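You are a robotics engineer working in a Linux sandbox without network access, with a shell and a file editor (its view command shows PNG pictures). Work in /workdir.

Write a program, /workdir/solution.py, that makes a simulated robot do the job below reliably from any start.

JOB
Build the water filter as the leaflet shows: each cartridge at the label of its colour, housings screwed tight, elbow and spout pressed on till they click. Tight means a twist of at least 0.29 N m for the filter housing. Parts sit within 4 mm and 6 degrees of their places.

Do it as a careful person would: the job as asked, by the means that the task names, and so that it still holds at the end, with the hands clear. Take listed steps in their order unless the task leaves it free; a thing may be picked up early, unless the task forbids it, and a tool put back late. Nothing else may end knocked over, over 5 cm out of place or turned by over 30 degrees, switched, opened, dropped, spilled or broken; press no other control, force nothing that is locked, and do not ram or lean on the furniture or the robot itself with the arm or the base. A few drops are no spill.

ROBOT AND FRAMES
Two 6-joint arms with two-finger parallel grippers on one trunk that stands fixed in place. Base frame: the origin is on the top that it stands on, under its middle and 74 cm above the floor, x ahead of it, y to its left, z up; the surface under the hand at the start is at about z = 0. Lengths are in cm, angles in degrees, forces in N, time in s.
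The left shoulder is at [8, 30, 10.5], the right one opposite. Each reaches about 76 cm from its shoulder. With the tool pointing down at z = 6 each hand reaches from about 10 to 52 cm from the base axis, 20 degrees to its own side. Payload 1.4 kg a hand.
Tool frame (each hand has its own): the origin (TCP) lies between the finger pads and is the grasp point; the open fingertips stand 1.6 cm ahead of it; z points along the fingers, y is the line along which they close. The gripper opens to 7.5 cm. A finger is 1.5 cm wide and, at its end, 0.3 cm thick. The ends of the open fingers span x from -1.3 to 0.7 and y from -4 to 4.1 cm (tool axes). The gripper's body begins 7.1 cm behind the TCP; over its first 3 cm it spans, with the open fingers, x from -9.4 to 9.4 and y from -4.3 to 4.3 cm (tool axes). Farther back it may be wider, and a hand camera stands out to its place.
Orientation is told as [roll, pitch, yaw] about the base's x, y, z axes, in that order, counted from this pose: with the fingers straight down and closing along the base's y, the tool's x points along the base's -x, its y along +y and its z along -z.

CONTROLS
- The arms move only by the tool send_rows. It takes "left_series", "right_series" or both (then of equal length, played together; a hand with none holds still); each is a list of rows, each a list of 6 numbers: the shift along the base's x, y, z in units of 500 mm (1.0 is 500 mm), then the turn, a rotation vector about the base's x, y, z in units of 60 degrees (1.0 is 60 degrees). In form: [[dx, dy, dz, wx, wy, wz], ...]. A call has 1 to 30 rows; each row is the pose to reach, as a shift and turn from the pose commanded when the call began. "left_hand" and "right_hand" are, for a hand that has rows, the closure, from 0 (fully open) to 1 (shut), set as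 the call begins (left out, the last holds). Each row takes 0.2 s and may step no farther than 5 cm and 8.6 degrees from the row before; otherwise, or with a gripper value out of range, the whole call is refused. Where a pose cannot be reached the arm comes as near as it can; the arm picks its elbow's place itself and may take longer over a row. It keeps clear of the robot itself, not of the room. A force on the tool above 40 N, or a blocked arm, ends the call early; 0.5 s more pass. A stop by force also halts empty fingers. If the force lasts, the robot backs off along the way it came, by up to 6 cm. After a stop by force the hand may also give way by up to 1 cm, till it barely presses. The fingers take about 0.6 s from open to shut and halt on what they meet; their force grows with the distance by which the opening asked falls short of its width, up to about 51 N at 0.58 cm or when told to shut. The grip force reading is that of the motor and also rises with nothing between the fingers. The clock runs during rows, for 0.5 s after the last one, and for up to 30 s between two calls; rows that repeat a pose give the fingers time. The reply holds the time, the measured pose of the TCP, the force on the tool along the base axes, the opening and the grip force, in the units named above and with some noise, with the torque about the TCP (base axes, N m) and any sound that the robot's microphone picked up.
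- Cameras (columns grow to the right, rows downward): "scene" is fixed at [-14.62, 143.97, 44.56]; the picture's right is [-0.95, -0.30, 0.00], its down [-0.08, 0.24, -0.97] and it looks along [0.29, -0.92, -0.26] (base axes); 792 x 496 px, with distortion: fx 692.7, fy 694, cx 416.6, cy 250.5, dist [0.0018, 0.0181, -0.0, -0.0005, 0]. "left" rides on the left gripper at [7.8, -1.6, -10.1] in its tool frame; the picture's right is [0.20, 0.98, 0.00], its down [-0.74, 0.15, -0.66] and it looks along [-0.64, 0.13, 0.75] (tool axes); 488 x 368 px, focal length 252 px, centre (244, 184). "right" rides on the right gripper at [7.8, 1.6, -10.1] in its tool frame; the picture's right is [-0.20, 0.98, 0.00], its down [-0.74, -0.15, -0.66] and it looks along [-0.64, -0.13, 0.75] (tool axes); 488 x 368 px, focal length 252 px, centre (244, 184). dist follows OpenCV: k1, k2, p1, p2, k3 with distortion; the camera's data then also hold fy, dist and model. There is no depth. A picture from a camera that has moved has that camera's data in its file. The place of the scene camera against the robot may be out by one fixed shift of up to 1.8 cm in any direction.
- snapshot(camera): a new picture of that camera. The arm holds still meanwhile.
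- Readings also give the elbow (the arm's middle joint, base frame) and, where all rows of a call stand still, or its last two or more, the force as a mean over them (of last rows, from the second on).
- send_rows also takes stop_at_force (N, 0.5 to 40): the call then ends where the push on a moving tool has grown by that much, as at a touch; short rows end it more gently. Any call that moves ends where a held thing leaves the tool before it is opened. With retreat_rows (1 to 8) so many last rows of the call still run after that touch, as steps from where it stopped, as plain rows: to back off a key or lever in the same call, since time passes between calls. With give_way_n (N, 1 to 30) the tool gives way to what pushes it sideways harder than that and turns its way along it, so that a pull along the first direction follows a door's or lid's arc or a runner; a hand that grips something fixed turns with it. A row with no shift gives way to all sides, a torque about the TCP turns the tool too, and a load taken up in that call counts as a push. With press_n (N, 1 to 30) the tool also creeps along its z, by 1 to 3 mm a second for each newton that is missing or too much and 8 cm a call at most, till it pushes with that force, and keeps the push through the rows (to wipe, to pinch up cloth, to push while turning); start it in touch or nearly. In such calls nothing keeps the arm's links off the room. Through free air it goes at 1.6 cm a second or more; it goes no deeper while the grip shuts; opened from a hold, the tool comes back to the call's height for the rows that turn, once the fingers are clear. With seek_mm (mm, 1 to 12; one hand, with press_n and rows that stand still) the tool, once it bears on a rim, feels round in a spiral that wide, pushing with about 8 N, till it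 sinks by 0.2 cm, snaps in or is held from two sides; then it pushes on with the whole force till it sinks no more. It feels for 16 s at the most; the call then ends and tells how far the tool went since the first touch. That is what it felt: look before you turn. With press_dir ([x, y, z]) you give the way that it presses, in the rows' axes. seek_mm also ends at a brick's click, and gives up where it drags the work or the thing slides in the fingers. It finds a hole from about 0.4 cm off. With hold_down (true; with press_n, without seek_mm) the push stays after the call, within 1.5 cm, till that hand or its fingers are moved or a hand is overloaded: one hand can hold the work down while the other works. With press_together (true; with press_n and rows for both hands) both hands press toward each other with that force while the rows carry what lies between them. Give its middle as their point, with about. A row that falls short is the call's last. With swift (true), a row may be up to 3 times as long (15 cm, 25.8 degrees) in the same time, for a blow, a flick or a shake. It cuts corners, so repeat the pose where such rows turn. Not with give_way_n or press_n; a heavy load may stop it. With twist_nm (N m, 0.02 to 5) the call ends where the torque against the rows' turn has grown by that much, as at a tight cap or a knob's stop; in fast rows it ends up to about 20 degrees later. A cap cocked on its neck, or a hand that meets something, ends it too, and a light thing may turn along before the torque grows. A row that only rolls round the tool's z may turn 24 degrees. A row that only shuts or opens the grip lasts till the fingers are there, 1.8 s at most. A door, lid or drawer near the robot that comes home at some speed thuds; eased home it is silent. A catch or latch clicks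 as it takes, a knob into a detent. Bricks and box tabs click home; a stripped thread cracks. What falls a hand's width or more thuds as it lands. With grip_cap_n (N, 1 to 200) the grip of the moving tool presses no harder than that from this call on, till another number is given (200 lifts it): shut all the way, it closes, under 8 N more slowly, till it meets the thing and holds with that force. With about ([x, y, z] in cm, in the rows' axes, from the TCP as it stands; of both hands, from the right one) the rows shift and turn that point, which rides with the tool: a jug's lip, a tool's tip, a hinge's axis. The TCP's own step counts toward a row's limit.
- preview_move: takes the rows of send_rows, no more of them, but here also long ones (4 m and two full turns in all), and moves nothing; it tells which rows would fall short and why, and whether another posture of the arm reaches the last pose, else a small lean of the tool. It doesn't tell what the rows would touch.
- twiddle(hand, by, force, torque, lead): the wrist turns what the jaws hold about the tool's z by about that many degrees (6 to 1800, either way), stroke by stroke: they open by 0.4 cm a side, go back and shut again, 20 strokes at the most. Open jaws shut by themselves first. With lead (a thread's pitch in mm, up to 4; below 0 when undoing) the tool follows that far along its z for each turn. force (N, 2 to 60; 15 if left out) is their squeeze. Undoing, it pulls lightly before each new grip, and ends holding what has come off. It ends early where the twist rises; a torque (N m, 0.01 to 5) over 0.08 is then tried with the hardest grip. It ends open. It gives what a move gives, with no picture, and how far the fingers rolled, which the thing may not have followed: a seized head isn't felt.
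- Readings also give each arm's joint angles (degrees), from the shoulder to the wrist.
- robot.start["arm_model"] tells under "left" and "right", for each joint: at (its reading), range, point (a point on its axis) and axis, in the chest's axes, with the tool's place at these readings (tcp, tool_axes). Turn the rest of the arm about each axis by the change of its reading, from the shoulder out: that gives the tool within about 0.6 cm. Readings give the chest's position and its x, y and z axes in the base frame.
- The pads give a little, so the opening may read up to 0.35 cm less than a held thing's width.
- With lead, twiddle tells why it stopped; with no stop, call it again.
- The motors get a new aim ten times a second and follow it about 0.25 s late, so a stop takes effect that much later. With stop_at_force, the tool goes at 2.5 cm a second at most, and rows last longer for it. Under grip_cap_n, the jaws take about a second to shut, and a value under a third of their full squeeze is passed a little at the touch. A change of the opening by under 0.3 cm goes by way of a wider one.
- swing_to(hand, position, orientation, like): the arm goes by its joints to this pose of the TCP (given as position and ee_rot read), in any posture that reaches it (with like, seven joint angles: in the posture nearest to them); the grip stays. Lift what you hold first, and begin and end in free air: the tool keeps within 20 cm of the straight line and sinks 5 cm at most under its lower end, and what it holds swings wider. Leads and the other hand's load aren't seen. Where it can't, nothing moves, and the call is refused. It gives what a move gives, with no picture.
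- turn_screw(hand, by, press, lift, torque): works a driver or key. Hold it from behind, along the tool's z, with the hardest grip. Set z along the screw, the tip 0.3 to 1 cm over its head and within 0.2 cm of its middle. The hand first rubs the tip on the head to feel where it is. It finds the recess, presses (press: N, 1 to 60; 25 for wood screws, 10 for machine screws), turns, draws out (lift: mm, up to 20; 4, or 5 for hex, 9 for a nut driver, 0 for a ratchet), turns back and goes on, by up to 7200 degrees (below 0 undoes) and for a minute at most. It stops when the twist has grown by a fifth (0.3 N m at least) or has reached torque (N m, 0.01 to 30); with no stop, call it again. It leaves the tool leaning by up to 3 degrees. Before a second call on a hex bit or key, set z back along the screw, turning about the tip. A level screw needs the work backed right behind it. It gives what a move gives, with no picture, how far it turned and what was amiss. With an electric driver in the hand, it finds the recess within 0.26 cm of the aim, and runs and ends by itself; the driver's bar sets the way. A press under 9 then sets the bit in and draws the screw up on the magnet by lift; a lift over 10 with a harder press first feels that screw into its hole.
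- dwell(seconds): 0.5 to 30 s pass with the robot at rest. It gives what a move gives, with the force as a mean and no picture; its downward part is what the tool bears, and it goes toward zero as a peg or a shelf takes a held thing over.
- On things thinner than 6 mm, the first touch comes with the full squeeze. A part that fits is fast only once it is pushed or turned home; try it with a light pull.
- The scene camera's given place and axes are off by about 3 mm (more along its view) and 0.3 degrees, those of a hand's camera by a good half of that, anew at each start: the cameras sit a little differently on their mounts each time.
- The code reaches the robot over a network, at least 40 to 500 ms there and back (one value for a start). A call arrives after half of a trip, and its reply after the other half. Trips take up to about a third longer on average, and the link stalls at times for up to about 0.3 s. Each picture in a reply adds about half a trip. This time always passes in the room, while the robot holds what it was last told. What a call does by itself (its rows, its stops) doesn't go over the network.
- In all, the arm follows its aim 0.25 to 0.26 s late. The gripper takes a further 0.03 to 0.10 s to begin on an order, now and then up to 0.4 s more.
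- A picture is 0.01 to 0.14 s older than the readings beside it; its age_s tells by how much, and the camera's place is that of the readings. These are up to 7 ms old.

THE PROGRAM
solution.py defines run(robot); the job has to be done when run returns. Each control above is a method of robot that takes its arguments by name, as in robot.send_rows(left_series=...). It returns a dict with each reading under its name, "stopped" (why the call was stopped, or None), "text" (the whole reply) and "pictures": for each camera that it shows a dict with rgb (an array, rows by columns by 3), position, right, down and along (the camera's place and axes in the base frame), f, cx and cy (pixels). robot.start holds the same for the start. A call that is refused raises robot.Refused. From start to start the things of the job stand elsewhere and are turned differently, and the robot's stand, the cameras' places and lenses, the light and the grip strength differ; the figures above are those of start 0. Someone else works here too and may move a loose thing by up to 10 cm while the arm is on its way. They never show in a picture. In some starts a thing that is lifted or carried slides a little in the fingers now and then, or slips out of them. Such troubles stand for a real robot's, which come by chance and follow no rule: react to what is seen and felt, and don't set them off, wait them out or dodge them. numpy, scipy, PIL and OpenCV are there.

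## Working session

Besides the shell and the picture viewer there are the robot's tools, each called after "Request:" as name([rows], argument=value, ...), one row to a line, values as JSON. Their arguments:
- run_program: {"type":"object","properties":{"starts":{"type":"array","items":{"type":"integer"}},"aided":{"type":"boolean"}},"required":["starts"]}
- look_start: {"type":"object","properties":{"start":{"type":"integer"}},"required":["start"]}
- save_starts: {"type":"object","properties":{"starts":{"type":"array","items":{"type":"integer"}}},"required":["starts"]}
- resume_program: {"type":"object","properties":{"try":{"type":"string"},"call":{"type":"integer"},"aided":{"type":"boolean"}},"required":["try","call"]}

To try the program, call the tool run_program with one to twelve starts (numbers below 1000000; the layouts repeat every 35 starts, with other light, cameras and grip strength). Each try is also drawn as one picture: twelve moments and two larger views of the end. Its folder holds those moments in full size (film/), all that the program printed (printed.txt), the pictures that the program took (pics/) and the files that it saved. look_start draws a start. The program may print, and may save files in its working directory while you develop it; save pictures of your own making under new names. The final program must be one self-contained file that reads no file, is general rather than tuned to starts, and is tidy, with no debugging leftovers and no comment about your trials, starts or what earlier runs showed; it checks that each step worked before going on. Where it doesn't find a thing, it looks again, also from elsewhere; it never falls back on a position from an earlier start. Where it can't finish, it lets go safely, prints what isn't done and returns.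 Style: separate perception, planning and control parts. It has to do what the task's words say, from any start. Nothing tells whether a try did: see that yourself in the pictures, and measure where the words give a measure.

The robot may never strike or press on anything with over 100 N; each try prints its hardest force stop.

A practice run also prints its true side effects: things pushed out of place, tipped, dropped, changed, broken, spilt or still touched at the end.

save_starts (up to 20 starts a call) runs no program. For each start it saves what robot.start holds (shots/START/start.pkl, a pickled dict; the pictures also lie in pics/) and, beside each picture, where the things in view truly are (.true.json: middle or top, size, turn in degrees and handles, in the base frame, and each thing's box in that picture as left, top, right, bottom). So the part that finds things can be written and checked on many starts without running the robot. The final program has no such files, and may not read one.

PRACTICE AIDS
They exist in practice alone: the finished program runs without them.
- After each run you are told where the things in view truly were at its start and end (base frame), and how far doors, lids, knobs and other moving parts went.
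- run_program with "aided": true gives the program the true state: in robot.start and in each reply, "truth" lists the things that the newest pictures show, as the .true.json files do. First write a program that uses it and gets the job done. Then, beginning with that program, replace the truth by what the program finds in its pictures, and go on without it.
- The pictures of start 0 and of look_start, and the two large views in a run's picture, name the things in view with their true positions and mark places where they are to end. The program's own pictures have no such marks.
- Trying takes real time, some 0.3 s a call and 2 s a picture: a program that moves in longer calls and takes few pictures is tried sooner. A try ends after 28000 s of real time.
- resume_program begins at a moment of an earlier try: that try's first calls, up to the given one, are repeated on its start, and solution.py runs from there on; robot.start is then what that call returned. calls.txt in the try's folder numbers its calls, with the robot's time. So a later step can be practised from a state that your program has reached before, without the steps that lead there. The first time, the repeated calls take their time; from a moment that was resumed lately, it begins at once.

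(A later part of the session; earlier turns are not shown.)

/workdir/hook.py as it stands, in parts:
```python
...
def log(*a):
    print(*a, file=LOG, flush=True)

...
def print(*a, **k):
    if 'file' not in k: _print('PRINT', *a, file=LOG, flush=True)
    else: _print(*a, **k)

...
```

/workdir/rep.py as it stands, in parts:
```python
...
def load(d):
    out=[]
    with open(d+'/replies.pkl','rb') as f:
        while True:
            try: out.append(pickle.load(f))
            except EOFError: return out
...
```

```bash
cd /workdir && cat src/c_vision.py
```

```text
from b_arm import *
# ======================================================================================
# Perception 1: pictures, and the fitting of a body's contours to them
# ======================================================================================


class View:
    """A picture with the model of its camera; a hand's picture keeps the arm's readings."""

    def __init__(self, picture, arm=None):
        self.rgb = cv2.GaussianBlur(np.asarray(picture["rgb"], np.float32), (0, 0), 0.6)
        self.focal = np.array([picture["f"], picture.get("fy", picture["f"])])
        self.centre = np.array([picture["cx"], picture["cy"]]) - 0.5
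        self.lens = picture.get("dist")
        self.size = np.array(self.rgb.shape[1::-1])
        self.pose = frame(picture["right"], picture["down"], picture["along"], picture["position"])
        self.blocked = np.zeros(self.rgb.shape[:2], np.uint8)
        self.arm = arm
        self.joints = arm and arm.joints
        self.refresh()

    def refresh(self):
        """Take on what is now known of the arm's errors."""
        if self.arm:
            self.pose = self.arm.tool(self.joints) @ self.arm.mount

    @cached_property
    def smooth(self):
        return cv2.GaussianBlur(self.rgb, (0, 0), 2)

    @property
    def eye(self):
        return place_of(self.pose)

    def depth(self, points):
        return (points - self.eye) @ axis_of(self.pose)

    def project(self, points):
        """The pixels of points given in the base frame."""
        local = (points - self.eye) @ self.pose[:3, :3]
        flat = np.clip(local[..., :2] / np.maximum(local[..., 2:], 0.05), -40, 40)
        if self.lens is not None:
            square = np.minimum(np.sum(flat ** 2, -1, keepdims=True), 1.5)
            k1, k2, p1, p2, k3 = self.lens
            flat = (flat * (1 + square * (k1 + square * (k2 + square * k3)))
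                    + 2 * flat * (flat @ [p2, p1])[..., None] + square * [p2, p1])
        return flat * self.focal + self.centre

    def cover(self, clouds, margin=0):
        """The mask of what convex clouds of points (base frame) cover, grown by a margin in pixels."""
        mask = np.zeros(self.rgb.shape[:2], np.uint8)
        for cloud in clouds:
            cloud = cloud[self.depth(cloud) > 0.5]
            if len(cloud) > 2:
                hull = cv2.convexHull(np.round(self.project(cloud)).astype(np.int32))
                cv2.fillConvexPoly(mask, hull, 1)
                if margin:
                    cv2.polylines(mask, [hull], True, 1, 2 * margin)
        return mask

    def shows(self, pixels, hidden=None):
        """Which pixels lie in the picture, clear of the robot and of a mask."""
        inside = np.all((pixels > 2) & (pixels < self.size - 3), -1)
        return inside & (pick(self.blocked if hidden is None else self.blocked | hidden, pixels) == 0)


def pick(image, pixels):
    """The values of the nearest pixels."""
    columns = np.clip(np.round(pixels[..., 0]), 0, image.shape[1] - 1).astype(int)
    rows = np.clip(np.round(pixels[..., 1]), 0, image.shape[0] - 1).astype(int)
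    return image[rows, columns]


# What a surface has more of than its surroundings, as weights of red, green and blue.
LIGHTER = np.array([0.2, 0.3, 0.5])
DARKER = np.array([-0.4, -0.4, -0.2])
REDDER = np.array([0.7, -0.7, 0.0])
GREENER = np.array([-0.8, 1.1, -0.3])
BLUER = np.array([-0.8, -0.2, 1.0])
YELLOWER = np.array([0.7, 0.3, -1.0])


@dataclass
class Silhouette:
    """The outline of a convex cloud of points. Without a contrast, any change of colour counts."""
    cloud: np.ndarray
    contrast: np.ndarray = None
    weight: float = 1.0
    behind: tuple = ()

    def sample(self, view, pose):
        """Points on the contour (body frame) and their outward normals in the picture."""
        cloud = self.cloud[view.depth(carry(pose, self.cloud)) > 2.0]
        if len(cloud) < 3:
            return np.zeros((0, 3)), np.zeros((0, 2))
        pixels = view.project(carry(pose, cloud))
        order = cv2.convexHull(pixels.astype(np.float32), returnPoints=False)[:, 0]
        order = np.append(order, order[0])
        sides = np.diff(pixels[order], axis=0)
        length = np.append(0, np.cumsum(np.minimum(norm(sides), 200.0)))
        count = int(np.clip(length[-1] / 4, 32, 400))
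        along = np.interp((np.arange(count) + 0.5) / count * length[-1], length, np.arange(len(order)))
        index = np.minimum(along.astype(int), len(sides) - 1)
        points = cloud[order[index]] + (along - index)[:, None] * (cloud[order[index + 1]] - cloud[order[index]])
        return points, unit(sides[index, ::-1] * [1, -1])


@dataclass
class Border:
    """The border of a flat face, running anticlockwise as seen from above."""
    line: np.ndarray
    contrast: np.ndarray = None
    weight: float = 1.0
    behind: tuple = ()

    def sample(self, view, pose):
        pixels = view.project(carry(pose, self.line))
        ahead = view.depth(carry(pose, self.line)) > 3.0
        return self.line[ahead], unit(np.gradient(pixels, axis=0)[ahead, ::-1] * [-1, 1])


@dataclass
class Tube:
    """Both outlines of a round tube along a curve."""
    curve: np.ndarray
    radius: float
    contrast: np.ndarray = None
    weight: float = 1.0
    behind: tuple = ()

    def sample(self, view, pose):
        sight = self.curve - carry(inverse(pose), [view.eye])
        out = self.radius * unit(np.cross(np.gradient(self.curve, axis=0), sight))
        middles, points = np.vstack([self.curve, self.curve]), np.vstack([self.curve + out, self.curve - out])
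        return points, unit(view.project(carry(pose, points)) - view.project(carry(pose, middles)))


@dataclass
class Squeezed:
    """The contour of a soft body that is pressed to a share of its width along y."""
    contour: Tube
    share: float
    contrast: np.ndarray = None
    weight: float = 1.0
    behind: tuple = ()

    def sample(self, view, pose):
        points, out = self.contour.sample(view, pose * [1, self.share, 1, 1])
        points = points * [1, self.share, 1]
        normals = unit(np.gradient(view.project(carry(pose, points)), axis=0)[:, ::-1] * [1, -1])
        return points, normals * np.sign(np.sum(normals * out, 1))[:, None]


@dataclass
class Placed:
    """A contour that is given in a frame of its own."""
    contour: object
    place: np.ndarray
    contrast: np.ndarray = None
    weight: float = 1.0
    behind: tuple = ()

    def sample(self, view, pose):
        points, normals = self.contour.sample(view, pose @ self.place)
        return carry(self.place, points), normals


@dataclass
class Rim:
    """A circle on a round body where the colour changes, as far as its surface faces the camera."""
    radius: float
    height: float
    out: tuple
    facing: tuple
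    contrast: np.ndarray = None
    weight: float = 1.0
    behind: tuple = ()

    def sample(self, view, pose):
        """'out' (away from the coloured side) and 'facing' are given as (radial, axial) directions."""
        points, radial = circle(self.radius, self.height), circle(1.0, 0.0)
        sight = unit(carry(inverse(pose), [view.eye]) - points)
        seen = np.sum(sight * unit(self.facing[0] * radial + self.facing[1] * Z), 1) > 0.15
        pixels = view.project(carry(pose, points))
        normals = unit((np.roll(pixels, -1, 0) - np.roll(pixels, 1, 0))[:, ::-1] * [1, -1])
        out = view.project(carry(pose, points + 0.1 * (self.out[0] * radial + self.out[1] * Z))) - pixels
        return points[seen], (normals * np.sign(np.sum(normals * out, 1))[:, None])[seen]


@dataclass
class Trace:
    """The visible contour points of a body in one view, and the edges found for them."""
    points: np.ndarray
    normals: np.ndarray
    contrasts: np.ndarray
    weights: np.ndarray
    edges: np.ndarray = None
    strengths: np.ndarray = None
    glare: np.ndarray = None  # where the picture is too bright to show an edge

    def gaps(self, view, pose):
        """How far, in pixels, each contour point lies outside its edge."""
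        return np.sum((view.project(carry(pose, self.points)) - self.edges) * self.normals, -1)


def trace(view, contours, pose, hidden=None, whole=False):
    """The contours as far as they show; 'whole' keeps what is masked or outside the picture, too."""
    columns = []
    for contour in contours:
        points, normals = contour.sample(view, pose)
        pixels = view.project(carry(pose, points))
        seen = view.shows(pixels, hidden) | whole
        if contour.behind and seen.any():
            seen &= pick(view.cover([carry(pose, cloud) for cloud in contour.behind], 1), pixels) == 0
        contrast = np.zeros(3) if contour.contrast is None else contour.contrast
        columns.append((points[seen], normals[seen], np.tile(contrast, (seen.sum(), 1)),
                        np.full(seen.sum(), contour.weight)))
    return Trace(*map(np.concatenate, zip(*columns)))


def edge_response(change, contrasts):
    """How much a change of colour from outside to inside looks like the expected edge."""
    signed = np.sum(change * contrasts, -1)
    return np.where(contrasts.any(-1), np.maximum(signed, 0), 0.6 * norm(change))


def find_edges(view, outline, pose, reach):
    """Look along each normal, up to 'reach' pixels, for the best edge."""
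    offsets = np.arange(-reach - 2, reach + 2.1, 0.5)
    pixels = view.project(carry(pose, outline.points))
    probes = (pixels[:, None] + offsets[:, None] * outline.normals[:, None]).astype(np.float32)
    colours = cv2.remap(view.rgb, probes, None, cv2.INTER_CUBIC, borderMode=cv2.BORDER_REPLICATE)
    response = edge_response(colours[:, :-4] - colours[:, 4:], outline.contrasts[:, None])
    before, middle, after, offsets = response[:, :-2], response[:, 1:-1], response[:, 2:], offsets[3:-3]
    merit = middle / (middle + 25) * np.exp(-0.5 * (offsets / reach) ** 2) * ((middle >= before) & (middle > after))
    best = np.arange(len(pixels)), merit.argmax(1)
    bend = np.maximum(2 * middle[best] - before[best] - after[best], 1e-6)
    found = offsets[best[1]] + np.clip(0.25 * (after[best] - before[best]) / bend, -0.25, 0.25)
    outline.edges = pixels + found[:, None] * outline.normals
    outline.strengths = np.clip((middle[best] - 3) / 9, 0, 1) * (merit[best] > 0)
    outline.glare = pick(view.rgb, pixels).min(1) > 238


def rank_poses(view, contours, pose, candidates, hidden=None, blur=2.0, whole=False):
    """How well the contours, as seen at 'pose', match the picture's edges at each candidate pose."""
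    outline = trace(view, contours, pose, hidden, whole)
    keep = slice(None, None, len(outline.points) // 160 + 1)
    normals, weights = outline.normals[keep], outline.weights[keep]
    smooth = view.smooth if blur == 2 else cv2.GaussianBlur(view.rgb, (0, 0), blur)
    pixels = view.project(carry(candidates, outline.points[keep]))
    change = pick(smooth, pixels - blur * normals) - pick(smooth, pixels + blur * normals)
    response = edge_response(change, outline.contrasts[keep]) * view.shows(pixels, hidden)
    return response / (response + 25) @ weights / max(weights.sum(), 1.0)


@dataclass
class Fit:
    pose: np.ndarray
    support: float  # the share of the visible contour that lies on an edge
    count: float  # the number of such contour points
    information: np.ndarray  # what the pictures tell of a step of the body, in its own frame
    traces: list

    @property
    def witnesses(self):
        """The number of views that bear the fit out, each by itself."""
        hits = [outline.strengths * (np.abs(outline.gaps(view, self.pose)) < 1.5) for view, outline in self.traces]
        return sum(hit.sum() > 10 and hit.mean() > 0.35 for hit in hits)


EDGE_NOISE = 0.8  # pixels
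EDGE_SWELL = 0.4  # blur and shade move all of a body's edges out or in by about so many pixels


def tether(pose, spread):
    """The stiffness that keeps a body within 'spread' of a pose: three shifts and three turns of its parent frame."""
    axes = np.kron(np.eye(2), pose[:3, :3])
    return axes.T @ np.diag(np.asarray(spread, float) ** -2) @ axes


def fit_body(views, contours, pose, stiffness, hidden=None, start=None, reaches=(6, 4, 3, 2, 2)):
    """Move a body, which is tethered to 'pose', till its contours lie on the edges of the views."""
    hidden = hidden or [None] * len(views)
    probes = nudge(np.vstack([np.zeros(6), 0.01 * np.eye(6)]))
    current = pose if start is None else start
    for reach in reaches:
        traces = [(view, trace(view, contours, current, mask)) for view, mask in zip(views, hidden)]
        traces = [(view, outline) for view, outline in traces if len(outline.points)]
        if not traces:
            return Fit(pose, 0.0, 0.0, np.zeros((6, 6)), [])
        for view, outline in traces:
            find_edges(view, outline, current, reach)
        weights = np.concatenate([outline.weights for _, outline in traces])
        strengths = np.concatenate([outline.strengths for _, outline in traces])
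        for scale in (0.6 * reach, 0.35 * reach, 0.25 * reach):
            gaps = np.hstack([outline.gaps(view, current @ probes) for view, outline in traces])
            slopes = (gaps[1:] - gaps[0]) / 0.01
            trust = weights * strengths / (1 + (gaps[0] / max(scale, 0.7)) ** 2) / EDGE_NOISE ** 2
            weighted = (slopes - (slopes @ trust / (trust.sum() + EDGE_SWELL ** -2))[:, None]) * trust
            information = weighted @ slopes.T
            pull = weighted @ gaps[0] + stiffness @ step_of(inverse(pose) @ current)
            current = current @ nudge(-np.linalg.solve(information + stiffness, pull))
    count = np.sum(weights * strengths * np.exp(-0.5 * gaps[0] ** 2))
    excused = 0.8 * np.concatenate([outline.glare for _, outline in traces]) * (1 - strengths)
    return Fit(current, count / (weights @ (1 - excused)), count, information, traces)
```

```bash
cd /workdir && sed -n 1,125p src/b_arm.py && cat hook.py && cat summ && cat st.py rep.py
```

```text
from a_geometry import *
# ======================================================================================
# The robot's body
# ======================================================================================

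SIDES = {"left": 1.0, "right": -1.0}
DOWN = np.diag([-1.0, 1.0, -1.0, 1.0])  # the tool with its fingers straight down
FULL_OPENING = 7.5

# Sections of a finger in the tool frame: z, least x, greatest x, thickness.
FINGER = ((1.6, -0.6, 0.7, 0.2), (-1.4, -2.6, 0.75, 0.65), (-5.2, -5.3, 0.8, 2.3), (-7.0, -9.4, 0.8, 2.3))
# A finger's outline as its camera sees it, with y counted from its pad: down the inner edge and up the outer one.
FINGER_OUTLINE = np.array([[-4.43, 0, -4.5], [-3.54, 0, -2.5], [-1.59, 0, 0.3], [-0.5, 0, 1.48], [0.56, 0, 1.48],
                           [0.56, 0.24, 1.48], [0.75, 0.31, 0.3], [0.75, 0.5, -0.8], [0.75, 0.68, -1.6],
                           [0.75, 2.11, -5.0]])


def camera_mount(side):
    """The pose of a hand's camera in its tool frame."""
    s = SIDES[side]
    right, along = np.array([0.2032 * s, 0.9791, 0.0]), np.array([-0.6425, 0.1333 * s, 0.7546])
    return frame(right, np.cross(along, right), along, [7.77, -1.6 * s, -10.13])


def gripper_pieces(side, opening, ways=(-1, 1)):
    """The gripper, with its fingers on these sides of y, as convex clouds of points in the tool frame."""
    half, s = opening / 2, SIDES[side]
    pieces = [grid((-9.0, 0.2), (-4.3, 4.3), (-7.0, -9.0)),
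              grid((-1.0, 0.7), (s * (half - 3.6), s * half), (-6.4, -7.1))]
    for way in ways:
        sections = [grid((low, high), (way * half, way * (half + thick)), [z]) for z, low, high, thick in FINGER]
        pieces += [np.vstack(pair) for pair in itertools.pairwise(sections)]
    return pieces


def gripper_balls(opening):
    """The gripper as balls (x, y, z, radius) in the tool frame, with a margin that grows away from the tips."""
    balls = [(x, y, -7.6, 1.9) for x, y in grid(np.linspace(-8.2, -0.4, 5), np.linspace(-3.1, 3.1, 4))]
    for z in (1.35, 0.8, 0.0, -1.0, -2.2, -3.5, -5.0, -6.4):
        low, high, thick = (np.interp(-z, -np.array(FINGER)[:, 0], column) for column in np.array(FINGER).T[1:])
        across = np.linspace(low + thick / 2 + 0.1, high - thick / 2 - 0.1, 3 if z > -2 else 4)
        balls += [(x, way * (opening + thick) / 2, z, thick / 2 + 0.2 - 0.06 * z) for x, way in grid(across, (-1, 1))]
    return np.array(balls)


class Arm:
    """An arm's state and kinematics as its motors tell them, and the errors by which it truly lies elsewhere."""

    AXES = (Z, Y, Y, Y, -X, Z)
    LINKS = np.array([[2, 0, 0], [0, 0, 26.4], [-6, 0, 24.5], [0, 0, 7.4], [0, 0, 0], [4.4, 0, 16.63]])
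    LOW = np.array([-143.0, -86.0, 27.0, -86.0, -86.0, -116.0])
    HIGH = np.array([143.0, 116.0, 170.0, 86.0, 86.0, 116.0])
    # Shift and tilt of the stand, offsets of the joints, their sag per N m, shift and turn of the hand.
    ERROR_SPREAD = np.array([1, 1, 0.7, 0.5, 0.5, 0.01, 1, 1, 1, 3, 3, 3, 0.1, 0.15, 0.4, 0.2, 0.2, 0.4, 0.3, 0.3, 0.3])

    def __init__(self, side, base):
        self.side = side
        self.base = np.asarray(base, float)
        self.mount = camera_mount(side)
        self.errors = np.zeros(len(self.ERROR_SPREAD))
        self.joints = self.home = np.zeros(6)
        self.opening = FULL_OPENING
        self.camera = camera = [8.4, -1.7 * SIDES[side], -10.9]
        # Upper arm, elbow, forearm, wrist, gripper motor, camera and its stalk: link, two ends, radius.
        self.limbs = ((1, [0, 0, -19], [0, 0, -5], 4.6), (2, [6, 0, -24.5], [1.5, 0, -21.5], 6.0),
                      (2, [0, 0, -17], [0, 0, 0], 4.2), (3, [-3.5, 0, -7.4], [-6, 0, 0], 4.2),
                      (5, [-4.4, 0, -10], [-4.4, 0, -17], 3.7), (5, camera, np.add(camera, [0.3, 0, -0.3]), 2.3),
                      (5, [-1.5, 0, -12.5], camera, 1.3))

    @property
    def pose(self):
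        return self.tool(self.joints)

    def chain(self, joints):
        """The frames at the ends of the six links, counted from the arm's base; the last is the tool's."""
        frames = [np.eye(4)]
        for axis, link, angle in zip(self.AXES, self.LINKS, np.moveaxis(joints, -1, 0)):
            frames.append(frames[-1] @ turn(axis, angle) @ shift(link))
        return frames[1:]

    def solve(self, pose):
        """The joint angles of a tool pose counted from the arm's base; out of reach, the arm is straight."""
        wrist = carry(pose, [-self.LINKS[5]])[..., 0, :]
        yaw = heading(wrist)
        hand = turn(Z, -yaw) @ pose
        pitch = np.arctan2(hand[..., 0, 2], hand[..., 2, 2]) % (2 * np.pi)
        lean, roll = np.arcsin(np.clip(hand[..., 1, 2], -1, 1)), np.arctan2(hand[..., 1, 0], hand[..., 1, 1])
        out = norm(wrist[..., :2]) - self.LINKS[0, 0] - self.LINKS[3, 2] * np.sin(pitch)
        up = wrist[..., 2] - self.LINKS[3, 2] * np.cos(pitch)
        upper, fore = norm(self.LINKS[1:3])
        cosine = (out ** 2 + up ** 2 - upper ** 2 - fore ** 2) / (2 * upper * fore)
        bend = np.arccos(np.clip(cosine, -1, 1))
        shoulder = np.arctan2(out, up) - np.arctan2(fore * np.sin(bend), upper + fore * np.cos(bend))
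        elbow = bend - np.arctan2(self.LINKS[2, 0], self.LINKS[2, 2])
        return np.stack([yaw, *np.degrees([shoulder, elbow, pitch - shoulder - elbow, lean, roll])], -1)

    def read_pose(self, joints):
        """The tool's pose as the motors tell it."""
        return shift(self.base) @ self.chain(joints)[-1]

    def read_joints(self, pose):
        return self.solve(shift(-self.base) @ pose)

    @staticmethod
    def joint_errors(joints, errors):
        pitches = np.radians(np.cumsum(joints[..., 1:4], -1) - [0, 14, 0])
        moments = np.sin(pitches) * [7.5, 4.5, 1.3]
        sag = np.cumsum(moments[..., ::-1], -1)[..., ::-1] * errors[..., 12:15]
        return errors[..., 6:12] + sag @ np.eye(6)[1:4]

    def frames(self, joints, errors=None):
        """Where the links truly are at these readings."""
        errors = self.errors if errors is None else errors
        stand = shift(self.base) @ nudge(errors[..., :6])
        frames = [stand @ link for link in self.chain(joints + self.joint_errors(joints, errors))]
        return frames[:-1] + [frames[-1] @ nudge(errors[..., 15:])]

    def tool(self, joints, errors=None):
        """Where the tool truly is at these readings."""
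        return self.frames(joints, errors)[-1]

    def reach(self, pose):
        """The readings at which the tool truly has this pose."""
        stand = shift(self.base) @ nudge(self.errors[:6])
        true = self.solve(inverse(stand) @ pose @ inverse(nudge(self.errors[15:])))
import pickle, time, traceback, os, resource
T0 = time.time(); WALL = 75; MOST_SETBACKS = 9
np.set_printoptions(precision=2, suppress=True, linewidth=200)
LOG = open('log.txt', 'w')
def log(*a):
    print(*a, file=LOG, flush=True)

class Tap:
    def __init__(self, robot, n=0):
        self._r = robot; self.start = robot.start; self.Refused = robot.Refused; self.n = n
        self.truth = robot.start.get('truth', []); self.alltruth = list(self.truth)
        self.f = open('replies.pkl', 'wb'); pickle.dump(('start', {}, robot.start), self.f)
    def __getattr__(self, name):
        def call(**k):
            self.n += 1
            if time.time() - T0 > 60 * WALL: log('WALL LIMIT'); raise KeyboardInterrupt
            try: r = getattr(self._r, name)(**k)
            except self.Refused as e:
                log(f'#{self.n} REFUSED', name, e); pickle.dump((name, k, str(e)), self.f); raise
            rr = dict(r)
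            if r.get('pictures'):
                rr['pictures'] = {c: {**p, 'rgb': cv2.imencode('.png', p['rgb'], [cv2.IMWRITE_PNG_COMPRESSION, 1])[1]} for c, p in r['pictures'].items()}
                self.truth = r.get('truth', []); self.alltruth += self.truth
            pickle.dump((name, k, rr), self.f); self.f.flush()
            if name != 'snapshot':
                s = k.get('hand') or ('left' if 'left_series' in k else 'right')
                extra = [l for l in r['text'].split('\n') if not l.startswith(('time', 'left_', 'right_', 'chest', 'left joints', 'right joints'))]
                log(f"#{self.n} t{r['time']:.0f} {name[:4]} {s[0]} n{len(k.get(s+'_series',[]))}", {a: b for a, b in k.items() if 'series' not in a} or '',
                    r[s+'_position'], 'F', r[s+'_ft_force'], 'T', r[s+'_ft_torque'], 'w', r[s+'_width'], r[s+'_gripper_force'], ' | '.join(extra))
            else: log(f'#{self.n} snap', k['camera'])
            return r
        return call

def true_of(truth, kind, near):
    T = [t for t in truth if KINDS.get(t['name']) is kind]
    return min(T, key=lambda t: norm(np.array(t['centre']) - near)) if T else None

OVER = []
def overlay(view, fit, tag, crop=90):
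    im = cv2.resize(view.rgb.clip(0, 255).astype(np.uint8), None, fx=2, fy=2, interpolation=cv2.INTER_CUBIC) if not hasattr(view, 'im') else view.im
    if fit.traces:
        v, t = fit.traces[0]; ok = (np.abs(t.gaps(v, fit.pose)) < 1) & (t.strengths > .3)
        for u, o in zip(view.project(carry(fit.pose, t.points)), ok):
            cv2.circle(im, (int(round(u[0] * 2 + .5)), int(round(u[1] * 2 + .5))), 1, (0, 255, 0) if o else (255, 0, 255), -1)
    view.im = im
    os.makedirs('ov', exist_ok=True)
    cv2.imwrite(f'ov/{TAP.n:04d}.jpg', im[::-1, ::-1, ::-1])

_refit = refit
def refit(world, view, thing, pose, *a, **k):
    fit = _refit(world, view, thing, pose, *a, **k)
    mid = place_of(fit.pose @ shift([-.59 * (thing.kind is ELBOW), -2.05 * (thing.kind is SPOUT), .2 if thing.kind is MANIFOLD else thing.kind.height / 2]))
    t = true_of(TAP.truth, thing.kind, mid)
    log(f'   fit {thing.kind.name} sup {fit.support:.2f} n {fit.count:.0f} moved', place_of(fit.pose - pose), f'turn {norm(turn_of(fit.pose @ inverse(pose))):.1f} tilt {angle_between(axis_of(fit.pose), Z):.1f} at', mid,
        *(['err', mid - t['centre'], 'ttilt', t['tilt'], 'tyaw', t['yaw'], t.get('foot_top_z')] if t else []))
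    overlay(view, fit, thing.kind.name)
    return fit

_sits = sits_in
def sits_in(world, pose, step):
    r = _sits(world, pose, step)
    log('   SITS', step.kind.name, r, step_of(inverse(world.manifold.pose @ step.seat) @ pose))
    return r
_settle = Driver.settle
def settle_(self, arm, goal, tol, *a, **k):
    r = _settle(self, arm, goal, tol, *a, **k)
    if r > tol + .1: log(f'   SETTLE miss {r:.2f} tol {tol:.2f}')
    return r
Driver.settle = settle_
_print = print
def print(*a, **k):
    if 'file' not in k: _print('PRINT', *a, file=LOG, flush=True)
    else: _print(*a, **k)

KIND_LIST = [BOARD, EASEL, MANIFOLD, SEAL, WASHER, CAP, HOUSING, ELBOW, SPOUT, *CARTRIDGES]
class Pk(pickle.Pickler):
    def persistent_id(self, o):
        if isinstance(o, Kind): return ('k', o.name)
        if isinstance(o, Tap): return ('c', 'TAP')
        if isinstance(o, type) and globals().get(o.__name__) is o and o.__name__ not in ('Rotation', 'Counter'): return ('c', o.__name__)
class Un(pickle.Unpickler):
    def persistent_load(self, p):
        return globals()[p[1]] if p[0] == 'c' else next(k for k in KIND_LIST if k.name == p[1])

class Dev(Builder):
    def advance(self, steps):
        log(f'=== ADVANCE {steps[0].kind.name} {len(steps)} call {TAP.n} cpu {time.process_time():.0f}')
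        for v in self.parked_views: v.rgb = np.zeros(v.rgb.shape[:2] + (0,))
        Pk(open(f'state_{TAP.n}.pkl', 'wb')).dump(self)
        log(f'   mem {resource.getrusage(0).ru_maxrss // 1024} MB wall {(time.time() - T0) / 60:.0f}')
        if STOP and STOP(self, steps): raise KeyboardInterrupt
        Builder.advance(self, steps)
    def pick(self, m):
        log(f'MOVE {m.thing.kind.name} {m.arm.side} tilt {np.degrees(np.arctan2(-m.grasp.pose[2,0],-m.grasp.pose[2,2])):.0f} cost {m.cost:.1f}', m.thing.middle, '->', place_of(m.target), m.step and m.step.place)
        return Builder.pick(self, m)
    def slide_on(self, m, tool_at, aside):
        rel = lambda: step_of(inverse(self.world.manifold.pose @ m.step.seat) @ m.thing.pose)[:3]
        log('  rel before', rel(), aside); r = Builder.slide_on(self, m, tool_at, aside); log('  SLIDE', m.thing.kind.name, r is None, rel() if r is None else r)
        return r
    def begin(self):
        if not self.world.board: Builder.begin(self)

def true_stock(W, views):
    if not W.easel: W.easel = Thing(EASEL, W.board, shift([19, 0, 0]))
    for t in TAP.alltruth[::-1]:
        k = KINDS.get(t['name'])
        if k in W.missing():
            p = true_pose(t, place_of(W.board.pose))
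            if all(norm(place_of(p - o.pose)) > 1.5 for o in W.things if o.kind is k):
                W.things.append(Thing(k, W.landmark(k, p))); log('  true', t)
                if k is MANIFOLD: W.manifold = W.things[-1]
    chart(W, views, [W.manifold] + W.loose()); W.uncharted = []; W.lost_at = None
    log('missing', [k.name for k in W.missing()])

STOP = None; STATE = None
def run(robot):
    global TAP
    TAP = Tap(robot, int(STATE.split('_')[-1][:-4]) if STATE else 0)
    B = Un(open(STATE, 'rb')).load() if STATE else Dev(TAP)
    if STATE: B.driver.read(robot.start)
    try:
        try: B.build()
        except Setback as e: print('Giving up', e)
        B.finish()
    except KeyboardInterrupt: pass
    except Exception:
        log(traceback.format_exc()); _print(traceback.format_exc()[-300:])
    log(f'END cpu {time.process_time():.0f}')
#!/bin/bash
for d in runs/$1_start*; do echo "== $d $(grep -c snap $d/log.txt) pics; $(tail -1 $d/log.txt) $(grep 'mem' $d/log.txt | tail -1) | misses: $(grep 'SLIDE.*False' $d/log.txt | awk '{print $2}' | sort | uniq -c | tr -s ' \n' ' ')"; grep -n "PRINT\|WALL\|Error" $d/log.txt | cut -c1-150 | sed 's/PRINT //; s/Trying again: //' | awk -F: '{k=$0; sub(/^[0-9]+:/,"",k); if(k==p){printf ",%s",$1} else {printf "%s   %s @%s",(p?"\n":""),k,$1}; p=k} END{print ""}'; done
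import sys,os,pickle
os.chdir('/tmp'); sys.path.insert(0,'/workdir')
src=open('/workdir/solution.py').read()
exec(src); os.chdir('/workdir'); TAP=None
from rep import load
import glob
def state(d,n=None):
    fs=sorted(glob.glob(f'runs/{d}/state_*.pkl'),key=lambda f:int(f.split('_')[-1][:-4]))
    f=fs[0] if n is None else [f for f in fs if int(f.split('_')[-1][:-4])<=n][-1]
    return Un(open(f,'rb')).load()
print=_print
if __name__=='__main__':
    B=state(sys.argv[1],int(sys.argv[2]) if len(sys.argv)>2 else None); W=B.world
    print('board',place_of(W.board.pose),'easel',step_of(W.easel.seat))
    for t in W.things: print(t.kind.name,t.middle,f'yaw {heading(t.pose[:,0]):.0f} tilt {angle_between(axis_of(t.pose),Z):.0f}',end='; ')
    print()
from dev import *
def load(d):
    out=[]
    with open(d+'/replies.pkl','rb') as f:
        while True:
            try: out.append(pickle.load(f))
            except EOFError: return out
def rpose(r,s):
    P=shift(r[s+'_position']); P[:3,:3]=Rotation.from_euler('xyz',r[s+'_ee_rot'],degrees=True).as_matrix(); return P@DOWN
def track(R):
    A={a.side:a for a in mkarms()}; cmd={s:rpose(R[0][2],s) for s in A}; o=[]
    for i,(n,k,r) in enumerate(R):
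        if n!='send_rows' or isinstance(r,str): continue
        for s in A:
            if s+'_series' in k:
                row=np.array(k[s+'_series'][-1]); c=turn(row[3:]*60)@cmd[s]; c[:3,3]=cmd[s][:3,3]+row[:3]*50; cmd[s]=c
                o.append((i,s,len(k[s+'_series']),A[s].read_joints(c),A[s].read_joints(rpose(r,s)),k,r))
        if r['stopped']: cmd={s:rpose(r,s) for s in A}
    return o
if __name__=='__main__':
    for d in sys.argv[2:]:
        last={}
        for i,s,n,c,q,k,r in track(load(d)):
            if s in last and i>=int(sys.argv[1]): print(i,s[0],n,'dcmd',c-last[s][0],'dq',q-last[s][1],'lag',c-q)
            last[s]=c,q
```

```bash
cd /workdir && ls runs | grep 019 | head -3; d=runs/019_start24*; grep -n "MOVE elbow\|MOVE spout" $d/log.txt; a=$(grep -n "MOVE elbow" $d/log.txt | head -1 | cut -d: -f1); sed -n "$a,\$p" $d/log.txt | grep "elbow\|MOVE" | cut -c1-200 | head -40; echo; cat runs/01[89]_start*/log.txt | grep "fit manifold" | awk '{s=$4;n=$6; e=(s>0?n/s:0); t++; if(s<0.4&&e>30)b++; if(s<0.5&&e>30)c++} END{print t,b,c}'; grep -c "fit manifold sup 0.[0-3]" runs/01[89]_start*/log.txt | tr '\n' ' '
```

```text
019_start1
019_start10
019_start11
1035:MOVE elbow left tilt -10 cost 2.5 [38.95 30.55  2.43] -> [28.35 29.05  4.31] IN
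1114:MOVE spout left tilt 30 cost 3.2 [47.25  1.48  7.07] -> [21.19  1.38  4.26] OUT
MOVE elbow left tilt -10 cost 2.5 [38.95 30.55  2.43] -> [28.35 29.05  4.31] IN
   fit elbow sup 0.82 n 37 moved [-0.12 -0.07  0.14] turn 0.2 tilt 0.1 at [39.27 30.08  2.57]
   fit elbow sup 0.76 n 37 moved [-0.16  0.14  0.21] turn 0.4 tilt 0.2 at [39.22 30.26  2.64]
   fit elbow sup 0.59 n 23 moved [-0.03  0.01  0.08] turn 4.5 tilt 1.0 at [39.31 30.3   5.01]
   fit elbow sup 0.67 n 26 moved [-0.03 -0.03  0.04] turn 1.5 tilt 2.2 at [28.43 32.53  9.7 ]
  SLIDE elbow True [0.19 0.06 0.33]
   fit elbow sup 0.74 n 24 moved [0.07 0.08 0.13] turn 4.0 tilt 1.2 at [28.41 29.76  6.05]
   SITS elbow True [-0.09  0.05  0.13  1.32 -0.01 -3.81]
MOVE spout left tilt 30 cost 3.2 [47.25  1.48  7.07] -> [21.19  1.38  4.26] OUT

1932 1 1
runs/018_start0/log.txt:1 runs/018_start13/log.txt:0 runs/018_start14/log.txt:4 runs/018_start16/log.txt:0 runs/018_start17/log.txt:9 runs/018_start2/log.txt:8 runs/018_start22/log.txt:9 runs/018_start25/log.txt:6 runs/018_start30/log.txt:9 runs/018_start4/log.txt:4 runs/018_start5/log.txt:4 runs/018_start8/log.txt:9 runs/019_start1/log.txt:9 runs/019_start10/log.txt:4 runs/019_start11/log.txt:9 runs/019_start13/log.txt:0 runs/019_start15/log.txt:3 runs/019_start16/log.txt:6 runs/019_start2/log.txt:6 runs/019_start20/log.txt:6 runs/019_start21/log.txt:6 runs/019_start24/log.txt:11 runs/019_start5/log.txt:4 runs/019_start7/log.txt:8 
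```

```bash
cd /workdir && ./ll 019_start24 1035 1113 | cut -c1-190; grep -h "SITS elbow" runs/01[89]_start*/log.txt | awk '{print $NF}' | tr '\n' ' '; cat cp.py cz.py
```

```text
MOVE elbow left tilt -10 cost 2.5 [38.95 30.55 2.43] -> [28.35 29.05 4.31] IN
#634 t1165 r n19 [28.67,-30.07,56.36] F [0.8,2.3,0.3] w 6.98 0.0 
#635 t1170 l n22 {left_hand: 0.53} [40.74,29.38,11.24] F [5.6,-0.6,1.6] w 3.47 0.0 
#636s fit elbow sup 0.82 n 37 moved [-0.12 -0.07 0.14] turn 0.2 tilt 0.1
#637 t1172 l n6 [39.87,29.8,7.82] F [4.1,-1.2,0.0] w 3.47 0.1 
#638s fit elbow sup 0.76 n 37 moved [-0.16 0.14 0.21] turn 0.4 tilt 0.2
#639 t1174 l n5 [39.29,30.41,4.42] F [2.8,-1.2,0.8] w 3.47 0.0 
#640 t1175 l n2 [39.17,30.53,3.81] F [4.9,-1.7,0.6] w 3.47 0.1 
#641 t1176 l n2 [39.04,30.59,3.87] F [-4.0,-0.2,-0.7] w 3.47 0.0 
#642 t1178 l n3 {grip_cap_n: 200,left_hand: 1.0} [39.02,30.56,3.89] F [-1.5,-0.6,0.3] w 1.76 60.1 
#643 t1179 l n2 {left_hand: 1.0} [39.03,30.57,3.89] F [-0.6,-1.2,0.5] w 1.76 60.1 
#644 t1180 l n5 [39.1,30.58,6.18] F [-0.1,0.4,-1.4] w 1.76 59.3 
#645s fit elbow sup 0.59 n 23 moved [-0.03 0.01 0.08] turn 4.5 tilt 1.0
#646 t1187 l n26 [27.82,32.17,10.37] F [0.4,-0.9,1.9] w 1.76 60.3 
#647s fit elbow sup 0.67 n 26 moved [-0.03 -0.03 0.04] turn 1.5 tilt 2.2
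 fit manifold sup 0.82 n 73 moved [-0.12 -0.04 -0. ] turn 0.2 tilt 0.2 err [ 0.09 -0.06 0.04] ttilt 0 [0.7,7.5]
#648 t1189 l n5 [27.75,29.2,10.23] F [1.0,1.9,1.0] w 1.76 60.5 
#649s fit manifold sup 0.98 n 4 moved [-0.02 -0.14 -0.01] turn 0.0 tilt 0.1 err [ 0.19 -0.16 0.03] ttilt 0 [0.7,7.5]
 fit housing sup 0.44 n 8 moved [ 0.03 -0.06 0.11] turn 0.1 tilt 0.3 err [ 0.11 -0.07 0.14] ttilt 0 [4.4,15.8]
#650 t1191 l n3 [27.73,29.23,9.04] F [-0.7,0.3,1.2] w 1.76 59.8 
#651s fit manifold sup 0.98 n 3 moved [-0.04 -0.09 -0.01] turn 0.0 tilt 0.1 err [ 0.16 -0.11 0.03] ttilt 0 [0.7,7.5]
 fit housing sup 0.35 n 6 moved [ 0.01 -0.03 0.12] turn 0.1 tilt 0.3 err [ 0.09 -0.04 0.15] ttilt 0 [4.4,15.8]
#652 t1192 l n2 [27.8,29.25,8.54] F [2.2,0.3,0.8] w 1.76 60.1 
#653s fit housing sup 0.37 n 6 moved [-0.02 0.03 0.04] turn 0.1 tilt 0.2 err [0.04 0.03 0.06] ttilt 0 [4.4,15.8]
 rel before [0.06 0.05 1.96] [0. 0.]
#654 t1194 l n3 S15 [27.78,29.18,7.86] F [0.6,0.3,0.8] w 1.76 60.1 
#655 t1195 l n3 S15 [27.78,29.17,7.28] F [-1.5,0.1,0.4] w 1.76 59.9 
#656 t1196 l n3 S15 [27.82,29.18,6.85] F [1.9,0.5,6.6] w 1.76 59.6 heard: snap
#657 t1198 l n2 [27.77,29.13,6.9] F [0.1,0.9,2.2] w 1.76 60.3 
 SLIDE elbow True [0.19 0.06 0.33]
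#658 t1199 l n3 {left_hand: 0.53} [27.75,29.13,6.92] F [-1.0,-1.3,-0.5] w 3.46 0.0 
#659 t1201 l n5 [27.92,29.96,11.81] F [-0.3,0.1,-2.0] w 3.46 0.0 
#660s fit manifold sup 0.97 n 13 moved [-0.1 -0.01 0.02] turn 0.0 tilt 0.1 err [ 0.11 -0.03 0.06] ttilt 0 [0.7,7.5]
 fit housing sup 0.46 n 9 moved [0.01 0.08 0.13] turn 0.2 tilt 0.3 err [0.08 0.09 0.16] ttilt 0 [4.4,15.8]
 fit elbow sup 0.74 n 24 moved [0.07 0.08 0.13] turn 4.0 tilt 1.2
 SITS elbow True [-0.09 0.05 0.13 1.32 -0.01 -3.81]
=== ADVANCE spout 1 call 660 cpu 48
 mem 270 MB wall 39
1.79] -1.33] ] 0.82] 1.01] -1.15] 0.24] -6.24] 1.11] 0.63] -3.64] 0.61] -0.55] -0.37] 1.68] 1.15] 0.99] -1.08] -3.75] 2.55] -3.81] -0.56] 0.61] """cp.py cols scale run:call[:o] ... : montage of hand pictures (upright)"""
import sys,cv2; from rep import load; from mont import mont
C={}; ims=[]
for a in sys.argv[3:]:
    d,c,*o=a.split(':'); d=d or last; last=d
    if o: ims.append(cv2.resize(cv2.imread(f'runs/{d}/ov/{int(c):04d}.jpg')[...,::-1],None,fx=float(sys.argv[2])/2,fy=float(sys.argv[2])/2,interpolation=cv2.INTER_AREA)); continue
    if d not in C: C={d:load('runs/'+d)}
    ims.append(cv2.resize(cv2.imdecode(list(C[d][int(c)][2]['pictures'].values())[0]['rgb'],1)[::-1,::-1],None,fx=float(sys.argv[2]),fy=float(sys.argv[2]),interpolation=cv2.INTER_CUBIC))
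mont(ims,'v/a.png',int(sys.argv[1]))
"""cz.py cols x0 x1 y0 y1 run:call ... : crops of overlays (2x px, upright)"""
import sys,cv2; from mont import mont
x0,x1,y0,y1=map(int,sys.argv[2:6]); ims=[]
for a in sys.argv[6:]:
    d,c=a.split(':'); d=d or last; last=d
    im=cv2.imread(f'runs/{d}/ov/{int(c):04d}.jpg')[y0:y1,x0:x1,::-1].copy(); cv2.putText(im,c,(4,16),0,.5,(255,255,0),1); ims.append(im)
mont(ims,'v/a.png',int(sys.argv[1]))
```

```bash
cd /workdir && python cz.py 3 280 760 220 660 019_start24:636 :638 :645 :647 :653 :660; python - <<'E'
from rep import load
import glob
for d in sorted(glob.glob('runs/01[89]_start*')):
    R=load(d); e=m=None
    for n,k,r in R:
        if isinstance(r,dict):
            for t in r.get('truth',[]):
                if 'elbow' in t['name']: e=t
                if 'manifold' in t['name']: m=t
    s=[l for l in open(d+'/log.txt') if 'SITS elbow' in l]
    print(d[5:], e and e['name'], e and e['yaw'], m['yaw'], s and s[-1].split()[-2:])
E
```

```text
018_start0 None None -90.0 ['-0.59', '1.79]']
018_start13 inlet elbow -96.0 -96.0 ['0.85', '-1.33]']
018_start14 None None -90.0 ['2.', ']']
018_start16 inlet elbow -90.0 -90.0 []
018_start17 inlet elbow -89.0 -90.0 ['2.88', '0.82]']
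018_start2 inlet elbow 119.0 117.0 ['-1.12', '1.01]']
018_start22 None None 85.0 ['2.38', '-1.15]']
018_start25 None None -90.0 ['1.22', '0.24]']
018_start30 inlet elbow -93.0 -93.0 ['-1.28', '1.11]']
018_start4 None None -90.0 ['-1.27', '0.63]']
018_start5 None None 105.0 ['2.61', '-3.64]']
018_start8 None None -90.0 ['1.59', '0.61]']
019_start1 None None -90.0 ['-1.68', '-0.55]']
019_start10 None None 172.0 []
019_start11 inlet elbow -89.0 -90.0 ['3.32', '-0.37]']
019_start13 inlet elbow 92.0 -96.0 ['-1.7', '1.68]']
019_start15 inlet elbow 64.0 -90.0 ['0.28', '1.15]']
019_start16 inlet elbow -90.0 -90.0 ['0.45', '0.99]']
019_start2 inlet elbow 117.0 117.0 ['-0.53', '-1.08]']
019_start20 None None 88.0 ['2.45', '-3.75]']
019_start21 inlet elbow -88.0 -90.0 ['0.04', '2.55]']
019_start24 inlet elbow 137.0 -104.0 ['-0.01', '-3.81]']
019_start5 None None 104.0 ['2.36', '-0.56]']
019_start7 None None -90.0 ['2.3', '0.61]']
```

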